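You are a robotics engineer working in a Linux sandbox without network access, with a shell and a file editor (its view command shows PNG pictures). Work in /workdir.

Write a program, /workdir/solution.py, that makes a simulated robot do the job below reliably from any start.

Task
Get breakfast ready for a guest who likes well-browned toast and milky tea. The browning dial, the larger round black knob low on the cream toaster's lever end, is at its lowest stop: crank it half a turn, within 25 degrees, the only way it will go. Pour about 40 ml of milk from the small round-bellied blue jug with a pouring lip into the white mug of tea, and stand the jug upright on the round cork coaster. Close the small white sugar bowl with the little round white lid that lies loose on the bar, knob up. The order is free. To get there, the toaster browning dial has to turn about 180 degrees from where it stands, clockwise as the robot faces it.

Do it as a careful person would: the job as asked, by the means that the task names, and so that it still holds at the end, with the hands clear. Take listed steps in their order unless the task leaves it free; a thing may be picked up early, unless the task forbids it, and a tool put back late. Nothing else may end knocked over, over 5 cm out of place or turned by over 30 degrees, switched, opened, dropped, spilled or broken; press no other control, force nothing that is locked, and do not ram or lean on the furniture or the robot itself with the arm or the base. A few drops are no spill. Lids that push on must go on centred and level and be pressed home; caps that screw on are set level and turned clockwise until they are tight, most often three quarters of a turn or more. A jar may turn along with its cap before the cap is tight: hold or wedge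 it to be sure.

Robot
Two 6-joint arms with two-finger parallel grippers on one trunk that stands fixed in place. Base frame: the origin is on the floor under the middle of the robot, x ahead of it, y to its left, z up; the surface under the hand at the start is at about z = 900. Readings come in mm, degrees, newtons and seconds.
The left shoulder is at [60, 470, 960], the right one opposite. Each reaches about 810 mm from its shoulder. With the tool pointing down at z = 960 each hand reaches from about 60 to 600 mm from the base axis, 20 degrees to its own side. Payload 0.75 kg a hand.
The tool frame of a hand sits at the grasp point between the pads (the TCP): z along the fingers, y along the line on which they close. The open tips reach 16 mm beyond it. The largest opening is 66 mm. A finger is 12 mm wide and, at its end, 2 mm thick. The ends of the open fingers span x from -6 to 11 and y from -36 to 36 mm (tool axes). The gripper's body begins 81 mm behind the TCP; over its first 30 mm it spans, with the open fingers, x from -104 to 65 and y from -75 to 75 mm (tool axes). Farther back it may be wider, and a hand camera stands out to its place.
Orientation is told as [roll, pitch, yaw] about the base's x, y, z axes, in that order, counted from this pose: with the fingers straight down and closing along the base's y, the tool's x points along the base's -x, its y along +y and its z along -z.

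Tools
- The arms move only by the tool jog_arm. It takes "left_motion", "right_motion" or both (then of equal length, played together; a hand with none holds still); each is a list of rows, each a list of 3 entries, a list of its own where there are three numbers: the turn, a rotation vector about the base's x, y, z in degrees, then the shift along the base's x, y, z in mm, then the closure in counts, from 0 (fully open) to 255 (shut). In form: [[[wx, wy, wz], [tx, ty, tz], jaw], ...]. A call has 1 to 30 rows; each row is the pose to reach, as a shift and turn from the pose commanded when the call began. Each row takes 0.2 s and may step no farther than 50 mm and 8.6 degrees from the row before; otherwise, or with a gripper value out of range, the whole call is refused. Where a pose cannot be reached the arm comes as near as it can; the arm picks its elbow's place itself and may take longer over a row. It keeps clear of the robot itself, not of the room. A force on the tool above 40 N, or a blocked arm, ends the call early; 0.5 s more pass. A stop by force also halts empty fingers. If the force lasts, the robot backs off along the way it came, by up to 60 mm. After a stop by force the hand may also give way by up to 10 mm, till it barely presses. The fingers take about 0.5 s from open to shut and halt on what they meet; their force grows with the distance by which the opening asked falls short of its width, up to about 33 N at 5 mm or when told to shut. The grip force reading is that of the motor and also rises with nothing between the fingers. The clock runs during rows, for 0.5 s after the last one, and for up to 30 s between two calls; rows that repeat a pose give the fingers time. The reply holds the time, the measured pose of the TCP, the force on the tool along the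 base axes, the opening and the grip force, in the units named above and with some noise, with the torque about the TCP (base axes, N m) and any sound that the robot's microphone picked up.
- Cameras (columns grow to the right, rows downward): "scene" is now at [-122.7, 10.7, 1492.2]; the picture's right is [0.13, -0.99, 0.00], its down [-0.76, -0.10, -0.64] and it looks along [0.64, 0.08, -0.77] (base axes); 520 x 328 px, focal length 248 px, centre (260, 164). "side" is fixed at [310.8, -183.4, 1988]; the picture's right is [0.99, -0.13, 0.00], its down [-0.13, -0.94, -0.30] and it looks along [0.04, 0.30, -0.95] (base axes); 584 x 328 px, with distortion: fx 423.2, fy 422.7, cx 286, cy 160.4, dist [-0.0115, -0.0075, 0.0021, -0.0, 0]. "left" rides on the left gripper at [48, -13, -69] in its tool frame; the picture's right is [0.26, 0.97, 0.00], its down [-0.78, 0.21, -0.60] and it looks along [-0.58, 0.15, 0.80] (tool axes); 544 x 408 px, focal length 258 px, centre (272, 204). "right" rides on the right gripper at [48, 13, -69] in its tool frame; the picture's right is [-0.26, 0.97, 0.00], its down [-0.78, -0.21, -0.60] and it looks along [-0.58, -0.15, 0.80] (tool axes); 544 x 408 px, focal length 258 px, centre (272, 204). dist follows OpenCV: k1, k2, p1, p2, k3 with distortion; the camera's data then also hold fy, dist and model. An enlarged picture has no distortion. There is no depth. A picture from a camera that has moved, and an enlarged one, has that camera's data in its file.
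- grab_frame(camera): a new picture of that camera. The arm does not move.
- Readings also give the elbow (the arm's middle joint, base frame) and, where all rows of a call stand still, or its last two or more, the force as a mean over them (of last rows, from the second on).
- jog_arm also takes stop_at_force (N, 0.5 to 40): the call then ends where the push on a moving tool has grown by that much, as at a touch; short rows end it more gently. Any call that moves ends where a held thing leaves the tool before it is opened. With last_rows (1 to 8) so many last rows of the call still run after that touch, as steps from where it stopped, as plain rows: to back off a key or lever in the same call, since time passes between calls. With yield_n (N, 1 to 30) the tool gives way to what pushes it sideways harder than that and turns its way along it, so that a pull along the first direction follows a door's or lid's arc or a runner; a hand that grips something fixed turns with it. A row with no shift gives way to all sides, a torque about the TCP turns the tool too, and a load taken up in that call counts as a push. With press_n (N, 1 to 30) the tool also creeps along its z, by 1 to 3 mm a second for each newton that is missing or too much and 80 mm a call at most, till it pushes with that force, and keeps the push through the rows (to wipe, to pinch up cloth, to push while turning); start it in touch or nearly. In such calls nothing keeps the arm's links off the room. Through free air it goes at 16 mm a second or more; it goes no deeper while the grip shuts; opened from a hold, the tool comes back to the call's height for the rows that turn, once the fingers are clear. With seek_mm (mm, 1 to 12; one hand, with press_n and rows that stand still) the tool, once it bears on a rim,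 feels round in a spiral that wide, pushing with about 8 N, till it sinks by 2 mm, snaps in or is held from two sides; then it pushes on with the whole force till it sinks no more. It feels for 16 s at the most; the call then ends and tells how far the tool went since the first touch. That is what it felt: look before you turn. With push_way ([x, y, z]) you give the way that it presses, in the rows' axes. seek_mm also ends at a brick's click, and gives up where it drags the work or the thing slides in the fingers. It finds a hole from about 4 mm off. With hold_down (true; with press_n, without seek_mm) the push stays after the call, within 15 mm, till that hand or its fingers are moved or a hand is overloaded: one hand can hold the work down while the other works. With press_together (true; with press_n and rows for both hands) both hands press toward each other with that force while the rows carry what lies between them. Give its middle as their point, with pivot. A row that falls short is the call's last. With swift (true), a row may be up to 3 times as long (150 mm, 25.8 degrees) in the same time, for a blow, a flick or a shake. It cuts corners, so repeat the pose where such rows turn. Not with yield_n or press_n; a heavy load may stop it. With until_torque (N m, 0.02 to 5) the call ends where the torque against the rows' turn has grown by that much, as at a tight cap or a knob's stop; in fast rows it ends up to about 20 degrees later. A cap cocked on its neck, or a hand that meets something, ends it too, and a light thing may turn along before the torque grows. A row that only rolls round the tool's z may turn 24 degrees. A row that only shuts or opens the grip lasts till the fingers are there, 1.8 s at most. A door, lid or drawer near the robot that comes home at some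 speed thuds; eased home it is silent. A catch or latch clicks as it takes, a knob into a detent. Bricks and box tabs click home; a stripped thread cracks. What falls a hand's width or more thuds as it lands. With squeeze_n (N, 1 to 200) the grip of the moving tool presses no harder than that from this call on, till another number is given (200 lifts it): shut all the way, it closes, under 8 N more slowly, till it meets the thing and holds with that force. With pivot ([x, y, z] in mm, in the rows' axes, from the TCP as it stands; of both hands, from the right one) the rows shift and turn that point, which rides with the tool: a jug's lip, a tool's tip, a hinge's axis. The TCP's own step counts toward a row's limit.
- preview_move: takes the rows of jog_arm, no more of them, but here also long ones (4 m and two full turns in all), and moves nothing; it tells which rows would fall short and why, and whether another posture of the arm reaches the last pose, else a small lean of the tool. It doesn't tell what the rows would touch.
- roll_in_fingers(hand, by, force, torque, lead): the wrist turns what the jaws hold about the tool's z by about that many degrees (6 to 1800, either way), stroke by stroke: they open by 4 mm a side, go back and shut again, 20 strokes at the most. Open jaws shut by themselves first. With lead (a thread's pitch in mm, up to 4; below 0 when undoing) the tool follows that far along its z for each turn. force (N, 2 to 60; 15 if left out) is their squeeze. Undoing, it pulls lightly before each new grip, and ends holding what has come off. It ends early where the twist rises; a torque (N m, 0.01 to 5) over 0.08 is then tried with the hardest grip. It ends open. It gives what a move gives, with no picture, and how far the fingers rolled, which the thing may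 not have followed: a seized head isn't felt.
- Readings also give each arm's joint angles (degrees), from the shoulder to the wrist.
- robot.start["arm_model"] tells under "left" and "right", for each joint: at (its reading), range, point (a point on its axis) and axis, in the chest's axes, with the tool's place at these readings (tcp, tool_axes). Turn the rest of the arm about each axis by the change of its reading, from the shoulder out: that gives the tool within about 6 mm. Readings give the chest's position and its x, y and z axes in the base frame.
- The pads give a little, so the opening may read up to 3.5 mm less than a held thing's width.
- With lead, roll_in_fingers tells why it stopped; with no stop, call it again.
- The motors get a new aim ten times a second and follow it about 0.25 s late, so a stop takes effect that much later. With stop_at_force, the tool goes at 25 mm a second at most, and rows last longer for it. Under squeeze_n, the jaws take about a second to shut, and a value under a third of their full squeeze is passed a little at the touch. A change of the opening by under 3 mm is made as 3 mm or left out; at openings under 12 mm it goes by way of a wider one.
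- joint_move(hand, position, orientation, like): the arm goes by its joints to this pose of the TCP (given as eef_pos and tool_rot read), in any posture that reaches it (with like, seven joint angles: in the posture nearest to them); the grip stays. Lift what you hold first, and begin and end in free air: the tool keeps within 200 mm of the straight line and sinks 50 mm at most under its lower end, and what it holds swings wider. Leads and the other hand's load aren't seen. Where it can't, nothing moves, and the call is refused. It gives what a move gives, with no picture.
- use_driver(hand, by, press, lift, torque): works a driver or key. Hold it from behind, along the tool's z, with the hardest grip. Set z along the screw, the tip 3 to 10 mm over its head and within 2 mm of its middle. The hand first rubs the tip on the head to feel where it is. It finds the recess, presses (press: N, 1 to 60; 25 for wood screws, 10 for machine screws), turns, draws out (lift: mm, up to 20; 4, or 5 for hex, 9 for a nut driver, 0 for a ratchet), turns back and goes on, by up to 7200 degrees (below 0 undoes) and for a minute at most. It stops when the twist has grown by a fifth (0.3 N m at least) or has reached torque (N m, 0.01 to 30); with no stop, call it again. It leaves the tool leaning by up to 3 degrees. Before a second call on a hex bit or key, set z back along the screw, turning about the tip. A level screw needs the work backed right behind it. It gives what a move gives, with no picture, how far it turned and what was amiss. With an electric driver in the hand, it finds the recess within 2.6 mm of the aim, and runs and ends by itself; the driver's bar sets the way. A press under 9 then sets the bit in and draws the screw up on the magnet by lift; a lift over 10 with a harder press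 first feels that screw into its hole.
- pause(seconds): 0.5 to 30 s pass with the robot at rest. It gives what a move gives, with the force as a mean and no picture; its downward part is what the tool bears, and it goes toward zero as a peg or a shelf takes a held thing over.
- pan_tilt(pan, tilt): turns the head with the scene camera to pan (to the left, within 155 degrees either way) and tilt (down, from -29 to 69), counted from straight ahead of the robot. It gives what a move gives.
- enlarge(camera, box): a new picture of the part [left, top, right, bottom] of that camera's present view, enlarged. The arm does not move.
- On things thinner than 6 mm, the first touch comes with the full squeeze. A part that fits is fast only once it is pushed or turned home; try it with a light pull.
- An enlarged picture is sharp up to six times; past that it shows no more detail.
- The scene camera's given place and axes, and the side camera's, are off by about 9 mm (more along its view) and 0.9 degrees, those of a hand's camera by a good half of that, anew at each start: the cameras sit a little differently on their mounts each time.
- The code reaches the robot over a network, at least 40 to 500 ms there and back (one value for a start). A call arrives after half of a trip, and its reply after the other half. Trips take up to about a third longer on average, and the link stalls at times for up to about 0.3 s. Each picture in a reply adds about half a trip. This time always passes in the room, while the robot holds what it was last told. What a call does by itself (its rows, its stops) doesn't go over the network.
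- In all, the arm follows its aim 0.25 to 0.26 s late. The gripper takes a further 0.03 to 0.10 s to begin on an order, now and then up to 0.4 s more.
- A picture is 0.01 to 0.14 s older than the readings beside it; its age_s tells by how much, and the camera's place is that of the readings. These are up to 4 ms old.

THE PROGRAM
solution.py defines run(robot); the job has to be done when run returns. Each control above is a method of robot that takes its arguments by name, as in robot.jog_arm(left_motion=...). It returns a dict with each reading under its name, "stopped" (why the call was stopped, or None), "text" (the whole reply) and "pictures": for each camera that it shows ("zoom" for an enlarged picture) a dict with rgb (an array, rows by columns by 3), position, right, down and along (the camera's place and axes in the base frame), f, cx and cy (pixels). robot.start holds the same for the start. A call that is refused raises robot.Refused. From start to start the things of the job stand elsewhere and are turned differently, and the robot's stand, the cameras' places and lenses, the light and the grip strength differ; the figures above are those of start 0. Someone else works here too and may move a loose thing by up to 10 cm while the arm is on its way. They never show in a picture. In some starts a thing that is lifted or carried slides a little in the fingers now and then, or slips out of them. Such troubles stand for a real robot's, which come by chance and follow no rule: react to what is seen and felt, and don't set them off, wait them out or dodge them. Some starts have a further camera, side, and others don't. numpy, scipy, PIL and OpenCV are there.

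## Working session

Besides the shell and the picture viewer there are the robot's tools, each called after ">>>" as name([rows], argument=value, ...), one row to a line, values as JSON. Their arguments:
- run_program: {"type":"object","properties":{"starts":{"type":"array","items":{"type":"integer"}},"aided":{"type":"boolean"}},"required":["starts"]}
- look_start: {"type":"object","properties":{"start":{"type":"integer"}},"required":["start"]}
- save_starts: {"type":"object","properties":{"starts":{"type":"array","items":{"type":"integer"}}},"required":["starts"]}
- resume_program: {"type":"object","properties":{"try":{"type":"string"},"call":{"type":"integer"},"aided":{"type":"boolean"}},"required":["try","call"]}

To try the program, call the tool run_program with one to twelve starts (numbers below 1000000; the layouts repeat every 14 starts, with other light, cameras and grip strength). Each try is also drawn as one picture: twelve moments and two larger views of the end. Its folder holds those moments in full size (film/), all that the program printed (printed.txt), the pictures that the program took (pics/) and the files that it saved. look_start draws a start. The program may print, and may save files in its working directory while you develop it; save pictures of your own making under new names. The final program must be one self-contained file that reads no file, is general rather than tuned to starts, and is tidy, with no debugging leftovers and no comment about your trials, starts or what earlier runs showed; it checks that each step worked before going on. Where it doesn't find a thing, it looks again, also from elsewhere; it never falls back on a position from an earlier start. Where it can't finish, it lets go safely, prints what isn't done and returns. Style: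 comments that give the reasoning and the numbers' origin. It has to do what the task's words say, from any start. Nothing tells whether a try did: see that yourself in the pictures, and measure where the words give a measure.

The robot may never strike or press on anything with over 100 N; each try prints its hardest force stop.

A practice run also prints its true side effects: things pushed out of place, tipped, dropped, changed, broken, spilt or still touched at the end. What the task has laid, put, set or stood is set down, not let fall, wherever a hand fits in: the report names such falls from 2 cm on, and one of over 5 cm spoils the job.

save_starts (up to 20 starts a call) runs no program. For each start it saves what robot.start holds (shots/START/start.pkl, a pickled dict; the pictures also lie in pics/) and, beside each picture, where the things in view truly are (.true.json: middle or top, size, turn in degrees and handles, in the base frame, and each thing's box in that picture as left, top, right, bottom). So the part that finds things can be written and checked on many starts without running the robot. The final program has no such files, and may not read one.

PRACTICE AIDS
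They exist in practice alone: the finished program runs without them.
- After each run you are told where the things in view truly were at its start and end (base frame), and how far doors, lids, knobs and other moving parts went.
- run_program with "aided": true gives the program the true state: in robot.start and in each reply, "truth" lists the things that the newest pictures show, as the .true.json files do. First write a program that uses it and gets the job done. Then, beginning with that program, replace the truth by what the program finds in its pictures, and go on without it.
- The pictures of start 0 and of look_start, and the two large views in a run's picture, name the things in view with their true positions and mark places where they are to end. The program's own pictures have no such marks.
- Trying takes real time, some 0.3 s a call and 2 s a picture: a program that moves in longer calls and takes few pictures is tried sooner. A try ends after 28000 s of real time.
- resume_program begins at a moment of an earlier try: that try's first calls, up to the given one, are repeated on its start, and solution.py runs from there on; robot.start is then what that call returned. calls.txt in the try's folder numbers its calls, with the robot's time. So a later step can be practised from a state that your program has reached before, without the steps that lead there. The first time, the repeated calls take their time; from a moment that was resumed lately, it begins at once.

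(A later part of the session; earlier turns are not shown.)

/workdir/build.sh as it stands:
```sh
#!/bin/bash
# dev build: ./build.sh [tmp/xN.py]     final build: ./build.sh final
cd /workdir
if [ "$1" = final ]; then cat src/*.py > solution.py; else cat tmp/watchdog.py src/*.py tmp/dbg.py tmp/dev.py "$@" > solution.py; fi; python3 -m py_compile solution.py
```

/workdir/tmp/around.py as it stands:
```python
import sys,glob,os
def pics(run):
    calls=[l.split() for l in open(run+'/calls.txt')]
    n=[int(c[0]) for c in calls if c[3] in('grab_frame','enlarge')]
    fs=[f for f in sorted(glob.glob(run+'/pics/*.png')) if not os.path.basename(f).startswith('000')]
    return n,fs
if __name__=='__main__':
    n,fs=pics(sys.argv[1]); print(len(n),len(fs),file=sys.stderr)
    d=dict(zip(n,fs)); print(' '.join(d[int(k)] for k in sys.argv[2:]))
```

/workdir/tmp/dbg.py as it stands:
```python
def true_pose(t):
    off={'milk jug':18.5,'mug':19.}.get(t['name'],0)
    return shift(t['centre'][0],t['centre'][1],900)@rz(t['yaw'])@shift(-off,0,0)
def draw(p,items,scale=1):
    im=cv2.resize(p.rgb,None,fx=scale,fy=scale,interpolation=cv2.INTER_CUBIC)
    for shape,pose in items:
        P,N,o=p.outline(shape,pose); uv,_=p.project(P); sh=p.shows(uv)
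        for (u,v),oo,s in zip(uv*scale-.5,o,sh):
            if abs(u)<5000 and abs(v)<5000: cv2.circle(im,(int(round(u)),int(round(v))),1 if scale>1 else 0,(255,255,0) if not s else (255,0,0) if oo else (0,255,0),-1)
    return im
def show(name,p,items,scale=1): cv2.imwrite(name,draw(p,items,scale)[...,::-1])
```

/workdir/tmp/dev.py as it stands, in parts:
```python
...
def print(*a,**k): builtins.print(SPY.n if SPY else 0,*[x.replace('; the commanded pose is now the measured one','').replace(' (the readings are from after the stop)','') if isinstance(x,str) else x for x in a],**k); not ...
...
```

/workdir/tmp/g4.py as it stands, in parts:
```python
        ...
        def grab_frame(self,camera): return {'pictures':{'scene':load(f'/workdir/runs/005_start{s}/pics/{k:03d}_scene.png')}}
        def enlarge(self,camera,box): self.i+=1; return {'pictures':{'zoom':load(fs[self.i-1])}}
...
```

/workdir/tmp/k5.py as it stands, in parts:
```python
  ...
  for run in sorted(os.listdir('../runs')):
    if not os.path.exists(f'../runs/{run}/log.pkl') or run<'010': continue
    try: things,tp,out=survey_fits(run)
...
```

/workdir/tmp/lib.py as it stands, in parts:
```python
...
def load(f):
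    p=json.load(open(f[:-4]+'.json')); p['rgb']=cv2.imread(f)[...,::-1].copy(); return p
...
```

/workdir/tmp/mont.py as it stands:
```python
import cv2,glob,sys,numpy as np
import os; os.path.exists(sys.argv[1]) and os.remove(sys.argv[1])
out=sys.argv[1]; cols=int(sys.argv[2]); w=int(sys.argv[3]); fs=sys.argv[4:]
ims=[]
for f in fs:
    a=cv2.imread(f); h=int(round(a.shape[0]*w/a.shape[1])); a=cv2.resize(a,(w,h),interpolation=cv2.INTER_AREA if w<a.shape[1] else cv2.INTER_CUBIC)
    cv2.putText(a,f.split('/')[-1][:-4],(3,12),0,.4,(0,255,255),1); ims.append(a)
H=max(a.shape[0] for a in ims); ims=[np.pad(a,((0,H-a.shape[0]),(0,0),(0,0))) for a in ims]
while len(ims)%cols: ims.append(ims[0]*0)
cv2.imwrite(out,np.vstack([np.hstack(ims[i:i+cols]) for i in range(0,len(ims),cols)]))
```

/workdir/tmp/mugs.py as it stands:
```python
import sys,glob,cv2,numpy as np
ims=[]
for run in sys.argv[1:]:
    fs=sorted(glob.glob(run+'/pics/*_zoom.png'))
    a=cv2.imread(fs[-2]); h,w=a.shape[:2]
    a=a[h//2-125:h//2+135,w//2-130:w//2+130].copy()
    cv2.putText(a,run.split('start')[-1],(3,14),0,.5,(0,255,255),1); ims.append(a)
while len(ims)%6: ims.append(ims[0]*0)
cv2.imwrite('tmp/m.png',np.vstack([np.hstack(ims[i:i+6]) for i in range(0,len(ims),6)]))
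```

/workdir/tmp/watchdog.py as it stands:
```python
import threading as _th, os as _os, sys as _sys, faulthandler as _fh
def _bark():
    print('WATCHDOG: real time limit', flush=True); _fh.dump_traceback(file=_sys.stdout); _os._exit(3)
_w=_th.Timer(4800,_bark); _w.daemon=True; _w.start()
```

>>> run_program(starts=[222,225,221,206,200,39])

```text
start 222: the program ran to its end; ended at 516 s after 325 calls; force stops 0; side effects: none; picture: runs/028_start222/film.png
truly, at the start (base frame, mm): sugar bowl lid middle [499.0, -306.0, 918.0], turned 171.0 degrees; sugar bowl middle [356.0, -158.0, 932.0], turned 49.0 degrees; toaster browning dial middle [532.0, 250.0, 938.0], turned to 0.0 degrees (shut 0.0, open 250.0); milk jug middle [479.0, 183.0, 950.0], turned -83.0 degrees; mug middle [555.0, -19.0, 947.0], turned 169.0 degrees; coaster middle [309.0, 135.0, 903.0], turned -46.0 degrees; slice of bread middle [389.0, -530.0, 913.0]; side plate middle [390.0, -530.0, 910.0], turned -90.0 degrees; tealight middle [560.0, -610.0, 908.0], turned -90.0 degrees; teaspoon middle [615.0, -340.0, 907.0], turned -82.0 degrees; toaster cancel button middle [535.0, 310.0, 938.0], slid to -0.0 (shut 0.0, open 2.0); toaster lever middle [641.0, 280.0, 1026.0], slid to -0.0 (shut 0.0, open 76.0)
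truly, at the end (base frame, mm): sugar bowl lid middle [357.0, -158.0, 976.0], turned -160.0 degrees; sugar bowl middle [356.0, -158.0, 932.0], turned 50.0 degrees; toaster browning dial middle [531.0, 250.0, 938.0], turned to 180.0 degrees (shut 0.0, open 250.0); milk jug middle [289.0, 126.0, 956.0], turned -151.0 degrees; mug middle [555.0, -19.0, 947.0], turned 169.0 degrees; coaster middle [309.0, 137.0, 903.0], turned -46.0 degrees; slice of bread middle [389.0, -530.0, 913.0]; side plate middle [390.0, -530.0, 910.0], turned -90.0 degrees; tealight middle [560.0, -610.0, 908.0], turned -90.0 degrees; toaster cancel button middle [535.0, 310.0, 938.0], slid to -0.0 (shut 0.0, open 2.0)
truly, parts that move: toaster browning dial turns from 0 (shut) to 250 (open) degrees: 0 at the start, 0 to 180 on the way, 180 at the end; toaster cancel button slides from 0 (shut) to 2 (open) mm: -0 at the start, -0 to -0 on the way, -0 at the end; toaster lever slides from 0 (shut) to 76 (open) mm: -0 at the start, -0 to -0 on the way, -0 at the end; top bar drawer slides from 0 (shut) to 390 (open) mm: 0 at the start, 0 to 0 on the way, 0 at the end; dial turns from 0 (shut) to 355 (open) degrees: 0 at the start, 0 to 0 on the way, 0 at the end; kettle switch turns from 0 (shut) to 14 (open) degrees: 0 at the start, 0 to 0 on the way, 0 at the end; middle bar drawer slides from 0 (shut) to 390 (open) mm: 0 at the start, 0 to 0 on the way, 0 at the end; kettle lid turns from 0 (shut) to 82 (open) degrees: -0 at the start, -0 to -0 on the way, -0 at the end
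19 take jug left [480.5 190.4] dip 45 aside -47
131 take jug right [364.4 -43.4] dip 45 aside 47
148 pour [  6.5 290.   33. ]
252 poured 38.8 tilt 69.0
278 take lid right [ 522.3 -326.7] dip 70 aside -160
325 Done: dial turned 182 degrees, 39 ml poured, jug and lid in place.
325 robot t 506 real 762 cpu 45

start 225: the program ran to its end; ended at 432 s after 436 calls; force stops 0; side effects: none; picture: runs/028_start225/film.png
truly, at the start (base frame, mm): sugar bowl lid middle [563.0, -334.0, 918.0], turned 166.0 degrees; sugar bowl middle [457.0, -187.0, 932.0], turned -51.0 degrees; toaster browning dial middle [632.0, 250.0, 938.0], turned to 0.0 degrees (shut 0.0, open 250.0); milk jug middle [460.0, 144.0, 950.0], turned -121.0 degrees; mug middle [604.0, -106.0, 947.0], turned -10.0 degrees; coaster middle [464.0, 358.0, 903.0], turned -145.0 degrees; slice of bread middle [489.0, -530.0, 913.0]; side plate middle [490.0, -530.0, 910.0], turned -90.0 degrees
truly, at the end (base frame, mm): sugar bowl lid middle [457.0, -186.0, 976.0], turned -174.0 degrees; sugar bowl middle [457.0, -187.0, 932.0], turned -51.0 degrees; toaster browning dial middle [629.0, 254.0, 938.0], turned to 178.6 degrees (shut 0.0, open 250.0); milk jug middle [492.0, 362.0, 956.0], turned 2.0 degrees; mug middle [604.0, -106.0, 947.0], turned -10.0 degrees; coaster middle [466.0, 358.0, 903.0], turned -145.0 degrees; slice of bread middle [489.0, -530.0, 913.0]; side plate middle [490.0, -530.0, 910.0], turned -90.0 degrees
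truly, parts that move: toaster browning dial turns from 0 (shut) to 250 (open) degrees: 0 at the start, 0 to 178.7 on the way, 178.6 at the end; toaster cancel button slides from 0 (shut) to 2 (open) mm: -0 at the start, -0 to -0 on the way, -0 at the end; toaster lever slides from 0 (shut) to 76 (open) mm: -0 at the start, -0 to -0 on the way, -0 at the end; top bar drawer slides from 0 (shut) to 390 (open) mm: 0 at the start, 0 to 0 on the way, 0 at the end; dial turns from 0 (shut) to 355 (open) degrees: 0 at the start, 0 to 0 on the way, 0 at the end; middle bar drawer slides from 0 (shut) to 390 (open) mm: 0 at the start, 0 to 0 on the way, 0 at the end; kettle switch turns from 0 (shut) to 14 (open) degrees: 0 at the start, 0 to 0 on the way, 0 at the end; kettle lid turns from 0 (shut) to 82 (open) degrees: -0 at the start, -0 to -0 on the way, -0 at the end
141 take jug left [451.6 136.7] dip 45 aside -140
192 take jug right [454.2 -28.2] dip 45 aside -47
207 pour [  2.2 140.  -20. ]
251 poured 37.9 tilt 67.2
291 take jug left [440.4 -40.4] dip 45 aside -140
340 take jug left [456.4 319.4] dip 45 aside 140
382 take lid right [ 544.6 -342.2] dip 70 aside -170
436 Done: dial turned 182 degrees, 38 ml poured, jug and lid in place.
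436 robot t 431 real 594 cpu 58

start 221: the program ran to its end; ended at 427 s after 298 calls; force stops 0; side effects: none; picture: runs/028_start221/film.png
truly, at the start (base frame, mm): sugar bowl lid middle [460.0, -377.0, 918.0], turned -180.0 degrees; sugar bowl middle [349.0, -187.0, 932.0], turned -171.0 degrees; toaster browning dial middle [582.0, 200.0, 938.0], turned to 0.0 degrees (shut 0.0, open 250.0); milk jug middle [447.0, 49.0, 950.0], turned -60.0 degrees; mug middle [617.0, -101.0, 947.0], turned -129.0 degrees; coaster middle [437.0, 248.0, 903.0], turned 74.0 degrees; slice of bread middle [439.0, -580.0, 913.0]; side plate middle [440.0, -580.0, 910.0], turned -90.0 degrees; toaster cancel button middle [585.0, 260.0, 938.0], slid to -0.0 (shut 0.0, open 2.0); tealight middle [610.0, -660.0, 908.0], turned -90.0 degrees; teaspoon middle [665.0, -390.0, 907.0], turned -82.0 degrees
truly, at the end (base frame, mm): sugar bowl lid middle [350.0, -186.0, 976.0], turned -150.0 degrees; sugar bowl middle [349.0, -187.0, 932.0], turned -171.0 degrees; toaster browning dial middle [582.0, 199.0, 938.0], turned to 179.1 degrees (shut 0.0, open 250.0); milk jug middle [458.0, 249.0, 956.0], turned -2.0 degrees; mug middle [617.0, -101.0, 947.0], turned -129.0 degrees; coaster middle [440.0, 248.0, 903.0], turned 73.0 degrees; slice of bread middle [439.0, -580.0, 913.0]; side plate middle [440.0, -580.0, 910.0], turned -90.0 degrees
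truly, parts that move: toaster browning dial turns from 0 (shut) to 250 (open) degrees: 0 at the start, 0 to 179.1 on the way, 179.1 at the end; toaster cancel button slides from 0 (shut) to 2 (open) mm: -0 at the start, -0 to -0 on the way, -0 at the end; toaster lever slides from 0 (shut) to 76 (open) mm: -0 at the start, -0 to -0 on the way, -0 at the end; top bar drawer slides from 0 (shut) to 390 (open) mm: 0 at the start, 0 to 0 on the way, 0 at the end; dial turns from 0 (shut) to 355 (open) degrees: 0 at the start, 0 to 0 on the way, 0 at the end; middle bar drawer slides from 0 (shut) to 390 (open) mm: 0 at the start, 0 to 0 on the way, 0 at the end; kettle switch turns from 0 (shut) to 14 (open) degrees: 0 at the start, 0 to 0 on the way, 0 at the end; kettle lid turns from 0 (shut) to 82 (open) degrees: -0 at the start, -0 to -0 on the way, -0 at the end
81 take jug right [429.3  76.4] dip 45 aside -47
99 pour [  5.2 140.  -33. ]
176 poured 45.1 tilt 75.0
203 take jug left [358.  -40.5] dip 45 aside -140
245 take lid right [ 448.4 -364.9] dip 60 aside -160
298 Done: dial turned 182 degrees, 45 ml poured, jug and lid in place.
298 robot t 419 real 536 cpu 42

start 206: the program ran to its end; ended at 304 s after 247 calls; force stops 0; side effects: none; picture: runs/028_start206/film.png
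truly, at the start (base frame, mm): sugar bowl lid middle [493.0, -131.0, 918.0], turned -80.0 degrees; sugar bowl middle [315.0, -133.0, 932.0], turned -152.0 degrees; toaster browning dial middle [532.0, 250.0, 938.0], turned to 0.0 degrees (shut 0.0, open 250.0); milk jug middle [324.0, 67.0, 950.0], turned 46.0 degrees; mug middle [582.0, 32.0, 947.0], turned -154.0 degrees; coaster middle [283.0, 348.0, 903.0], turned 116.0 degrees; slice of bread middle [389.0, -530.0, 913.0]; side plate middle [390.0, -530.0, 910.0], turned -90.0 degrees; toaster cancel button middle [535.0, 310.0, 938.0], slid to -0.0 (shut 0.0, open 2.0); tealight middle [560.0, -610.0, 908.0], turned -90.0 degrees; toaster lever middle [641.0, 280.0, 1026.0], slid to -0.0 (shut 0.0, open 76.0); teaspoon middle [615.0, -340.0, 907.0], turned -82.0 degrees; toaster middle [672.0, 280.0, 995.0], turned -90.0 degrees
truly, at the end (base frame, mm): sugar bowl lid middle [315.0, -133.0, 976.0], turned -66.0 degrees; sugar bowl middle [316.0, -133.0, 932.0], turned -152.0 degrees; toaster browning dial middle [532.0, 249.0, 938.0], turned to 178.7 degrees (shut 0.0, open 250.0); milk jug middle [301.0, 347.0, 956.0], turned 0.0 degrees; mug middle [582.0, 32.0, 947.0], turned -154.0 degrees; coaster middle [283.0, 348.0, 903.0], turned 116.0 degrees; slice of bread middle [389.0, -530.0, 913.0]; side plate middle [390.0, -530.0, 910.0], turned -90.0 degrees; tealight middle [560.0, -610.0, 908.0], turned -90.0 degrees
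truly, parts that move: toaster browning dial turns from 0 (shut) to 250 (open) degrees: 0 at the start, 0 to 178.7 on the way, 178.7 at the end; toaster cancel button slides from 0 (shut) to 2 (open) mm: -0 at the start, -0 to -0 on the way, -0 at the end; toaster lever slides from 0 (shut) to 76 (open) mm: -0 at the start, -0 to -0 on the way, -0 at the end; top bar drawer slides from 0 (shut) to 390 (open) mm: 0 at the start, 0 to 0 on the way, 0 at the end; dial turns from 0 (shut) to 355 (open) degrees: 0 at the start, 0 to 0 on the way, 0 at the end; middle bar drawer slides from 0 (shut) to 390 (open) mm: 0 at the start, 0 to 0 on the way, 0 at the end; kettle switch turns from 0 (shut) to 14 (open) degrees: 0 at the start, 0 to 0 on the way, 0 at the end; kettle lid turns from 0 (shut) to 82 (open) degrees: -0 at the start, -0 to -0 on the way, -0 at the end
76 take jug left [318.1  68.1] dip 45 aside 47
93 pour [  5.9 210.   33. ]
170 poured 37.0 tilt 70.2
195 take lid right [ 498.4 -116. ] dip 70 aside -140
247 Done: dial turned 181 degrees, 37 ml poured, jug and lid in place.
247 robot t 299 real 434 cpu 35

start 200: the program ran to its end; ended at 382 s after 312 calls; force stops 0; side effects: none; picture: runs/028_start200/film.png
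truly, at the start (base frame, mm): sugar bowl lid middle [511.0, -360.0, 918.0], turned 115.0 degrees; sugar bowl middle [313.0, -361.0, 932.0], turned 25.0 degrees; toaster browning dial middle [532.0, 150.0, 938.0], turned to 0.0 degrees (shut 0.0, open 250.0); milk jug middle [428.0, -67.0, 950.0], turned -145.0 degrees; mug middle [677.0, -158.0, 947.0], turned -13.0 degrees; coaster middle [430.0, 264.0, 903.0], turned -59.0 degrees
truly, at the end (base frame, mm): sugar bowl lid middle [314.0, -359.0, 976.0], turned 124.0 degrees; sugar bowl middle [314.0, -360.0, 932.0], turned 25.0 degrees; toaster browning dial middle [531.0, 152.0, 938.0], turned to 181.6 degrees (shut 0.0, open 250.0); milk jug middle [442.0, 284.0, 956.0], turned 76.0 degrees; mug middle [677.0, -158.0, 947.0], turned -13.0 degrees; coaster middle [431.0, 262.0, 903.0], turned -58.0 degrees; slice of bread middle [389.0, -630.0, 913.0]; side plate middle [390.0, -630.0, 910.0], turned -90.0 degrees
truly, parts that move: toaster browning dial turns from 0 (shut) to 250 (open) degrees: 0 at the start, 0 to 181.6 on the way, 181.6 at the end; toaster cancel button slides from 0 (shut) to 2 (open) mm: -0 at the start, -0 to -0 on the way, -0 at the end; toaster lever slides from 0 (shut) to 76 (open) mm: -0 at the start, -0 to -0 on the way, -0 at the end; top bar drawer slides from 0 (shut) to 390 (open) mm: 0 at the start, 0 to 0 on the way, 0 at the end; dial turns from 0 (shut) to 355 (open) degrees: 0 at the start, 0 to 0 on the way, 0 at the end; middle bar drawer slides from 0 (shut) to 390 (open) mm: 0 at the start, 0 to 0 on the way, 0 at the end; kettle switch turns from 0 (shut) to 14 (open) degrees: 0 at the start, 0 to 0 on the way, 0 at the end; kettle lid turns from 0 (shut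) to 82 (open) degrees: -0 at the start, -0 to -0 on the way, -0 at the end
82 take jug right [437.1 -57.6] dip 45 aside 47
96 pour [  4.8 280.   33. ]
193 poured 40.6 tilt 70.3
219 take jug left [356.  -78.3] dip 45 aside 0
267 take lid right [ 507.8 -360.4] dip 70 aside -170
312 Done: dial turned 182 degrees, 40 ml poured, jug and lid in place.
312 robot t 377 real 581 cpu 41

start 39: the program ran to its end; ended at 479 s after 316 calls; force stops 0; side effects: none; picture: runs/028_start39/film.png
truly, at the start (base frame, mm): sugar bowl lid middle [460.0, -377.0, 918.0], turned -180.0 degrees; sugar bowl middle [349.0, -187.0, 932.0], turned -171.0 degrees; toaster browning dial middle [582.0, 200.0, 938.0], turned to 0.0 degrees (shut 0.0, open 250.0); milk jug middle [447.0, 49.0, 950.0], turned -60.0 degrees; mug middle [617.0, -101.0, 947.0], turned -129.0 degrees; coaster middle [437.0, 248.0, 903.0], turned 74.0 degrees; slice of bread middle [439.0, -580.0, 913.0]; side plate middle [440.0, -580.0, 910.0], turned -90.0 degrees; toaster cancel button middle [585.0, 260.0, 938.0], slid to -0.0 (shut 0.0, open 2.0); tealight middle [610.0, -660.0, 908.0], turned -90.0 degrees; teaspoon middle [665.0, -390.0, 907.0], turned -82.0 degrees
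truly, at the end (base frame, mm): sugar bowl lid middle [350.0, -187.0, 976.0], turned -150.0 degrees; sugar bowl middle [349.0, -187.0, 932.0], turned -171.0 degrees; toaster browning dial middle [582.0, 198.0, 938.0], turned to 178.6 degrees (shut 0.0, open 250.0); milk jug middle [463.0, 248.0, 956.0], turned 0.0 degrees; mug middle [617.0, -101.0, 947.0], turned -129.0 degrees; coaster middle [437.0, 248.0, 903.0], turned 74.0 degrees; slice of bread middle [439.0, -580.0, 913.0]; side plate middle [440.0, -580.0, 910.0], turned -90.0 degrees
truly, parts that move: toaster browning dial turns from 0 (shut) to 250 (open) degrees: 0 at the start, 0 to 178.6 on the way, 178.6 at the end; toaster cancel button slides from 0 (shut) to 2 (open) mm: -0 at the start, -0 to -0 on the way, -0 at the end; toaster lever slides from 0 (shut) to 76 (open) mm: -0 at the start, -0 to -0 on the way, -0 at the end; top bar drawer slides from 0 (shut) to 390 (open) mm: 0 at the start, 0 to 0 on the way, 0 at the end; dial turns from 0 (shut) to 355 (open) degrees: 0 at the start, 0 to 0 on the way, 0 at the end; middle bar drawer slides from 0 (shut) to 390 (open) mm: 0 at the start, 0 to 0 on the way, 0 at the end; kettle switch turns from 0 (shut) to 14 (open) degrees: 0 at the start, 0 to 0 on the way, 0 at the end; kettle lid turns from 0 (shut) to 82 (open) degrees: -0 at the start, -0 to -0 on the way, -0 at the end
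92 take jug right [423.5  56.9] dip 45 aside -47
107 pour [  4.7 140.  -33. ]
199 poured 39.7 tilt 76.7
223 take jug left [400.7  -1.9] dip 45 aside -140
265 take lid right [ 436.7 -374.1] dip 60 aside -160
316 Done: dial turned 181 degrees, 40 ml poured, jug and lid in place.
316 robot t 470 real 560 cpu 43
```

```bash
cd /workdir
python3 tmp/mugs.py runs/028_* && cp -r src old/src_029 && ./build.sh final && md5sum solution.py && diff old/solution_025_final.py solution.py; python3 -m pyflakes solution.py 2>&1 | head -3
```

```text
3cc60226dd095fe1eb184d76e4b22913  solution.py
1342c1342
< def pouring(mug, azimuth, skew, tilt):
---
> def pouring(mug, azimuth, skew, tilt, sideways=0):
1349c1349
<     return shift(*origin(mug)) @ rz(azimuth) @ shift(-11, 0, height) @ ry(tilt) @ rz(180 + skew) @ shift(*-LIP)
---
>     return shift(*origin(mug)) @ rz(azimuth) @ shift(-11, sideways, height) @ ry(tilt) @ rz(180 + skew) @ shift(*-LIP)
1496c1496
<         plausible = self.poured - 8 < poured < self.poured + most
---
>         plausible = self.poured - 12 < poured < self.poured + most  # the last reading may have been 8 ml high
1521,1524c1521
<         _, *way = self.best_pour(hold)
< 
<         def tool(tilt):
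<             return pouring(self.mug.pose, *way, tilt) @ inv(arm.grip)
---
>         _, azimuth, skew = self.best_pour(hold)
1527c1524,1531
<             return arm.slack(arm.solve(tool(np.array([DRY_TILT, self.next_tilt()])))).min()
---
>             jugs = pouring(self.mug.pose, azimuth, skew, np.array([DRY_TILT, self.next_tilt()]))
>             return arm.slack(arm.solve(jugs @ inv(arm.grip))).min()
> 
>         def tool(tilt):
>             # At a skew of 33 the milk also runs over the rim beside the lip, in a band that ends at the mug's wall.
>             # So the jug moves up to 7 mm the other way, but only while that leaves 15 mm of reach to spare.
>             sideways = 7 * (skew / 33) ** 3 * np.clip((slack() - 6) / 3, 0, 1)
>             return pouring(self.mug.pose, azimuth, skew, tilt, sideways) @ inv(arm.grip)
1547c1551
<             # With the jug over it the tea's level reads up to 6 ml high, so enough counts only in a clear view.
---
>             # With the jug over it the tea's level reads up to 8 ml high, so enough counts only in a clear view.
1563c1567
<         cost, *way = self.best_pour(hold.as_seen())
---
>         cost, azimuth, skew = self.best_pour(hold.as_seen())
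python3.13: No module named pyflakes
```

View /workdir/tmp/m.png

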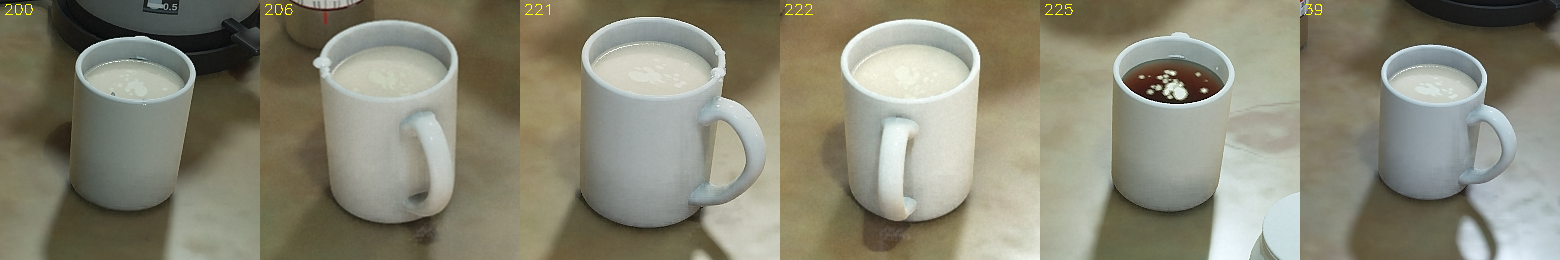

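```bash
cd /workdir && cp solution.py old/solution_029_final.py && cat > solution.py <<'E'
def run(robot):
    robot.grab_frame(camera="scene")
    robot.enlarge(camera="scene", box=[250, 100, 380, 182])
E
grep -h "measure" runs/028_start225/detail.txt | cut -c1-80 | sed -n 1,12p; tail -2 runs/026_start226/calls.txt
```

```text
141 measure True 68.0 ml 0.0 tilt 48.0
192 measure True 68.0 ml 0.0 tilt 48.0
216 measure True 68.0 ml 0.0 tilt 48.0
224 measure True 68.0 ml 0.0 tilt 53.7
230 measure True 68.0 ml 3.6 tilt 58.8
236 measure True 68.0 ml 24.4 tilt 64.4
242 measure True 68.0 ml 40.6 tilt 67.2
247 measure True 68.0 ml 37.9 tilt 67.2
291 measure True 68.0 ml 37.9 tilt 67.2
340 measure True 68.0 ml 37.9 tilt 67.2
382 measure True 68.0 ml 37.9 tilt 67.2
434 measure True 68.0 ml 37.9 tilt 67.2
245 318.8 s grab_frame
246 319.1 s enlarge
```

>>> resume_program(try="026_start226", call=245)

```text
start 226: the program ran to its end; ended at 320 s after 2 calls; force stops 0; side effects: none; picture: runs/029_start226/film.png
truly, at the start (base frame, mm): sugar bowl lid middle [529.0, -284.0, 918.0], turned 165.0 degrees; sugar bowl middle [339.0, -270.0, 932.0], turned -90.0 degrees; toaster browning dial middle [532.0, 150.0, 938.0], turned to 0.0 degrees (shut 0.0, open 250.0); milk jug middle [361.0, -109.0, 950.0], turned -55.0 degrees; mug middle [579.0, -174.0, 947.0], turned 170.0 degrees; coaster middle [322.0, 200.0, 903.0], turned 148.0 degrees
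truly, at the end (base frame, mm): sugar bowl lid middle [339.0, -269.0, 976.0], turned 171.0 degrees; sugar bowl middle [339.0, -270.0, 932.0], turned -90.0 degrees; toaster browning dial middle [532.0, 149.0, 938.0], turned to 177.9 degrees (shut 0.0, open 250.0); milk jug middle [322.0, 182.0, 956.0], turned -86.0 degrees; mug middle [579.0, -174.0, 947.0], turned 170.0 degrees; coaster middle [322.0, 200.0, 903.0], turned 148.0 degrees; slice of bread middle [389.0, -630.0, 913.0]; side plate middle [390.0, -630.0, 910.0], turned -90.0 degrees
truly, parts that move: toaster browning dial turns from 0 (shut) to 250 (open) degrees: 0 at the start, 0 to 177.9 on the way, 177.9 at the end; toaster lever slides from 0 (shut) to 76 (open) mm: -0 at the start, -0 to -0 on the way, -0 at the end; top bar drawer slides from 0 (shut) to 390 (open) mm: 0 at the start, 0 to 0 on the way, 0 at the end; dial turns from 0 (shut) to 355 (open) degrees: 0 at the start, 0 to 0 on the way, 0 at the end; middle bar drawer slides from 0 (shut) to 390 (open) mm: 0 at the start, 0 to 0 on the way, 0 at the end; kettle switch turns from 0 (shut) to 14 (open) degrees: 0 at the start, 0 to 0 on the way, 0 at the end; kettle lid turns from 0 (shut) to 82 (open) degrees: -0 at the start, -0 to -0 on the way, -0 at the end
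```

```bash
cd /workdir && ./build.sh final && cmp solution.py old/solution_029_final.py && echo restored; ls runs/029_start226/pics; python3 tmp/mont.py tmp/m.png 2 420 $(ls runs/026_start226/pics/*_zoom.png | tail -2 | head -1) $(ls runs/029_start226/pics/*_zoom.png | tail -1)
```

```text
restored
280_scene.json
280_scene.png
281_scene.json
281_scene.png
282_zoom.json
282_zoom.png
```

View /workdir/tmp/m.png

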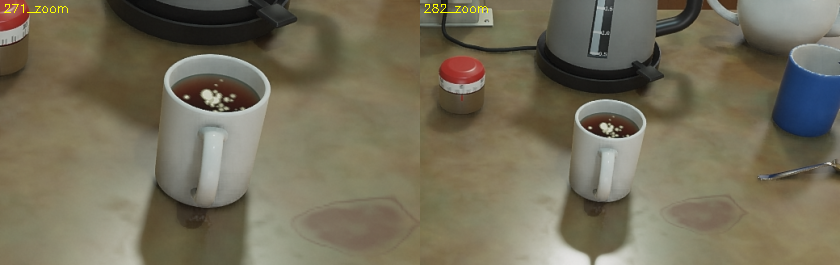

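```bash
cd /workdir && python3 - <<'E'
import pickle
L=pickle.load(open('runs/024_start205/log.pkl','rb'))
C={e[1]:e for e in L if e[0]=='call'}
steps=[]
for n in range(124,147):
    _,_,name,k,r=C[n]
    dt=r.get('t',0)-C[n-1][4].get('t',0)
    if name in('grab_frame','enlarge') and n<145: 
        if steps and steps[-1][0]=='pause': steps[-1][1]['seconds']+=dt
        else: steps.append(['pause',{'seconds':dt}])
    else: steps.append([name,k])
import json
print([(s[0],round(s[1].get('seconds',0),1)) for s in steps])
open('solution.py','w').write('STEPS = '+json.dumps(steps,default=lambda o:o.tolist())+'\n\ndef run(robot):\n    for name, k in STEPS:\n        getattr(robot, name)(**k)\n')
E
python3 -m py_compile solution.py
```

```text
[('jog_arm', 0), ('jog_arm', 0), ('pause', -181.5), ('jog_arm', 0), ('jog_arm', 0), ('pause', -188.6), ('jog_arm', 0), ('jog_arm', 0), ('pause', -194.7), ('jog_arm', 0), ('jog_arm', 0), ('jog_arm', 0), ('grab_frame', 0), ('enlarge', 0)]
```

>>> resume_program(try="024_start205", call=123)

```text
start 205: the program crashed; ended at 182 s after 3 calls; force stops 0; side effects: milk jug tipped; milk jug is still touched; picture: runs/030_start205/film.png
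truly, at the start (base frame, mm): sugar bowl lid middle [447.0, -310.0, 918.0], turned -16.0 degrees; sugar bowl middle [307.0, -113.0, 932.0], turned -94.0 degrees; toaster browning dial middle [532.0, 250.0, 938.0], turned to 0.0 degrees (shut 0.0, open 250.0); milk jug middle [503.0, 52.0, 950.0], turned -130.0 degrees; mug middle [548.0, -130.0, 947.0], turned 31.0 degrees; coaster middle [289.0, 221.0, 903.0], turned -32.0 degrees; slice of bread middle [389.0, -530.0, 913.0]; side plate middle [390.0, -530.0, 910.0], turned -90.0 degrees; tealight middle [560.0, -610.0, 908.0], turned -90.0 degrees; teaspoon middle [615.0, -340.0, 907.0], turned -82.0 degrees; toaster cancel button middle [535.0, 310.0, 938.0], slid to -0.0 (shut 0.0, open 2.0); toaster lever middle [641.0, 280.0, 1026.0], slid to -0.0 (shut 0.0, open 76.0)
truly, at the end (base frame, mm): sugar bowl lid middle [447.0, -310.0, 918.0], turned -16.0 degrees; sugar bowl middle [307.0, -113.0, 932.0], turned -94.0 degrees; toaster browning dial middle [531.0, 250.0, 938.0], turned to 178.0 degrees (shut 0.0, open 250.0); milk jug middle [567.0, -213.0, 1040.0], turned -72.0 degrees; mug middle [548.0, -130.0, 947.0], turned 31.0 degrees; coaster middle [289.0, 221.0, 903.0], turned -32.0 degrees; teaspoon middle [615.0, -340.0, 907.0], turned -82.0 degrees; kettle switch middle [783.0, -167.0, 938.0], turned to 0.0 degrees (shut 0.0, open 14.0); mug middle [730.0, -380.0, 947.0], turned -70.0 degrees; kettle middle [880.0, -143.0, 1014.0], turned -90.0 degrees; kettle lid middle [881.0, -115.0, 1115.0], turned to -0.0 degrees (shut 0.0, open 82.0); dial middle [770.0, 90.0, 948.0], turned to 0.0 degrees (shut 0.0, open 355.0); kitchen timer middle [770.0, 90.0, 917.0], turned -90.0 degrees; kettle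 base middle [880.0, -112.0, 911.0], turned -90.0 degrees; slice of bread middle [389.0, -530.0, 913.0]; side plate middle [390.0, -530.0, 910.0], turned -90.0 degrees
truly, parts that move: toaster browning dial turns from 0 (shut) to 250 (open) degrees: 0 at the start, 0 to 178 on the way, 178 at the end; toaster cancel button slides from 0 (shut) to 2 (open) mm: -0 at the start, -0 to -0 on the way, -0 at the end; toaster lever slides from 0 (shut) to 76 (open) mm: -0 at the start, -0 to -0 on the way, -0 at the end; top bar drawer slides from 0 (shut) to 390 (open) mm: 0 at the start, 0 to 0 on the way, 0 at the end; dial turns from 0 (shut) to 355 (open) degrees: 0 at the start, 0 to 0 on the way, 0 at the end; middle bar drawer slides from 0 (shut) to 390 (open) mm: 0 at the start, 0 to 0 on the way, 0 at the end; kettle switch turns from 0 (shut) to 14 (open) degrees: 0 at the start, 0 to 0 on the way, 0 at the end; kettle lid turns from 0 (shut) to 82 (open) degrees: -0 at the start, -0 to -0 on the way, -0 at the end
Traceback (most recent call last):
  File "solution.py", line 5, in run
    getattr(robot, name)(**k)
    ~~~~~~~~~~~~~~~~~~~~^^^^^
Refused: -181.5 is not a number from 0.5 to 30
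```

```bash
cd /workdir && python3 - <<'E'
import pickle,json
L=pickle.load(open('runs/024_start205/log.pkl','rb'))
C={e[1]:e for e in L if e[0]=='call'}
T={int(l.split()[0]):float(l.split()[1]) for l in open('runs/024_start205/calls.txt')}
steps=[]
for n in range(124,147):
    _,_,name,k,r=C[n]; dt=T[n]-T[n-1]
    if name in('grab_frame','enlarge') and n<145:
        if steps and steps[-1][0]=='pause': steps[-1][1]['seconds']+=dt
        else: steps.append(['pause',{'seconds':dt}])
    else: steps.append([name,k])
print([(s[0],round(s[1].get('seconds',0),1)) for s in steps])
assert all(.5<=s[1]['seconds']<=30 for s in steps if s[0]=='pause')
open('solution.py','w').write('STEPS = '+json.dumps(steps,default=lambda o:o.tolist())+'\n\ndef run(robot):\n    for name, k in STEPS:\n        getattr(robot, name)(**k)\n')
E
python3 -m py_compile solution.py
```

```text
[('jog_arm', 0), ('jog_arm', 0), ('pause', 1.5), ('jog_arm', 0), ('jog_arm', 0), ('pause', 1.4), ('jog_arm', 0), ('jog_arm', 0), ('pause', 1.4), ('jog_arm', 0), ('jog_arm', 0), ('jog_arm', 0), ('grab_frame', 0), ('enlarge', 0)]
```

>>> resume_program(try="024_start205", call=123)

```text
start 205: the program ran to its end; ended at 205 s after 14 calls; force stops 0; side effects: milk jug tipped; milk jug is still touched; picture: runs/031_start205/film.png
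truly, at the start (base frame, mm): sugar bowl lid middle [447.0, -310.0, 918.0], turned -16.0 degrees; sugar bowl middle [307.0, -113.0, 932.0], turned -94.0 degrees; toaster browning dial middle [532.0, 250.0, 938.0], turned to 0.0 degrees (shut 0.0, open 250.0); milk jug middle [503.0, 52.0, 950.0], turned -130.0 degrees; mug middle [548.0, -130.0, 947.0], turned 31.0 degrees; coaster middle [289.0, 221.0, 903.0], turned -32.0 degrees; slice of bread middle [389.0, -530.0, 913.0]; side plate middle [390.0, -530.0, 910.0], turned -90.0 degrees; tealight middle [560.0, -610.0, 908.0], turned -90.0 degrees; teaspoon middle [615.0, -340.0, 907.0], turned -82.0 degrees; toaster cancel button middle [535.0, 310.0, 938.0], slid to -0.0 (shut 0.0, open 2.0); toaster lever middle [641.0, 280.0, 1026.0], slid to -0.0 (shut 0.0, open 76.0)
truly, at the end (base frame, mm): sugar bowl lid middle [447.0, -310.0, 918.0], turned -16.0 degrees; sugar bowl middle [307.0, -113.0, 932.0], turned -94.0 degrees; toaster browning dial middle [531.0, 250.0, 938.0], turned to 178.0 degrees (shut 0.0, open 250.0); milk jug middle [512.0, -233.0, 1077.0], turned -68.0 degrees; mug middle [548.0, -130.0, 947.0], turned 31.0 degrees; coaster middle [289.0, 221.0, 903.0], turned -32.0 degrees; teaspoon middle [615.0, -340.0, 907.0], turned -82.0 degrees; kettle switch middle [783.0, -167.0, 938.0], turned to 0.0 degrees (shut 0.0, open 14.0); mug middle [730.0, -380.0, 947.0], turned -70.0 degrees; slice of bread middle [389.0, -530.0, 913.0]; kettle lid middle [881.0, -115.0, 1115.0], turned to -0.0 degrees (shut 0.0, open 82.0); side plate middle [390.0, -530.0, 910.0], turned -90.0 degrees; kettle middle [880.0, -143.0, 1014.0], turned -90.0 degrees; dial middle [770.0, 90.0, 948.0], turned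 to 0.0 degrees (shut 0.0, open 355.0); toaster cancel button middle [535.0, 310.0, 938.0], slid to -0.0 (shut 0.0, open 2.0); kitchen timer middle [770.0, 90.0, 917.0], turned -90.0 degrees
truly, parts that move: toaster browning dial turns from 0 (shut) to 250 (open) degrees: 0 at the start, 0 to 178 on the way, 178 at the end; toaster cancel button slides from 0 (shut) to 2 (open) mm: -0 at the start, -0 to -0 on the way, -0 at the end; toaster lever slides from 0 (shut) to 76 (open) mm: -0 at the start, -0 to -0 on the way, -0 at the end; kettle switch turns from 0 (shut) to 14 (open) degrees: 0 at the start, 0 to 0 on the way, 0 at the end; kettle lid turns from 0 (shut) to 82 (open) degrees: -0 at the start, -0 to -0 on the way, -0 at the end; dial turns from 0 (shut) to 355 (open) degrees: 0 at the start, 0 to 0 on the way, 0 at the end
```

```bash
cd /workdir && ./build.sh final && cmp solution.py old/solution_029_final.py && echo restored; python3 tmp/mont.py tmp/m.png 2 420 $(python3 tmp/around.py runs/024_start205 146 2>/dev/null) $(ls runs/031_start205/pics/*_zoom.png | tail -1)
```

```text
restored
```

View /workdir/tmp/m.png

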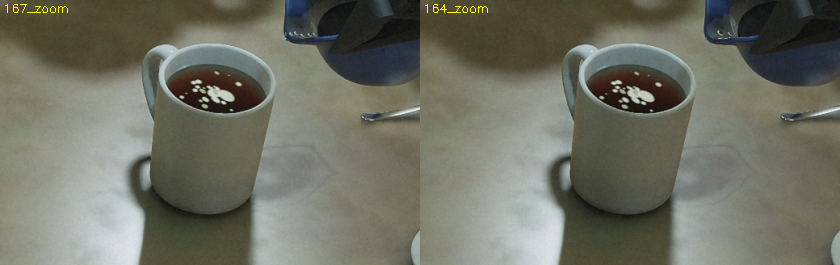

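```bash
cd /workdir && python3 - <<'E'
import pickle,cv2,numpy as np
def crop(run,n,label):
    L=pickle.load(open(f'runs/{run}/log.pkl','rb')); e=next(e for e in L if e[0]=='call' and e[1]==n)
    a=np.asarray(list(e[4]['pictures'].values())[0]['rgb'])[...,::-1]; h,w=a.shape[:2]
    a=a[h//2-95:h//2-20,w//2-55:w//2+65]
    a=cv2.resize(a,None,fx=2.6,fy=2.6,interpolation=cv2.INTER_CUBIC).copy()
    cv2.putText(a,label,(3,190),0,.5,(0,120,255),2); return a
r1=[crop('028_start225',n,'dark: %s ml'%m) for n,m in((224,0),(230,'<4'),(236,24),(242,40),(434,'38 end'))]
r2=[crop('027_start225',n,'milky: %s ml'%m) for n,m in((240,0),(246,11),(252,30),(263,29),(340,'34'))]
cv2.imwrite('tmp/m.png',np.vstack([np.hstack(r1),np.hstack(r2)]))
E
```

```text
(no output)
```

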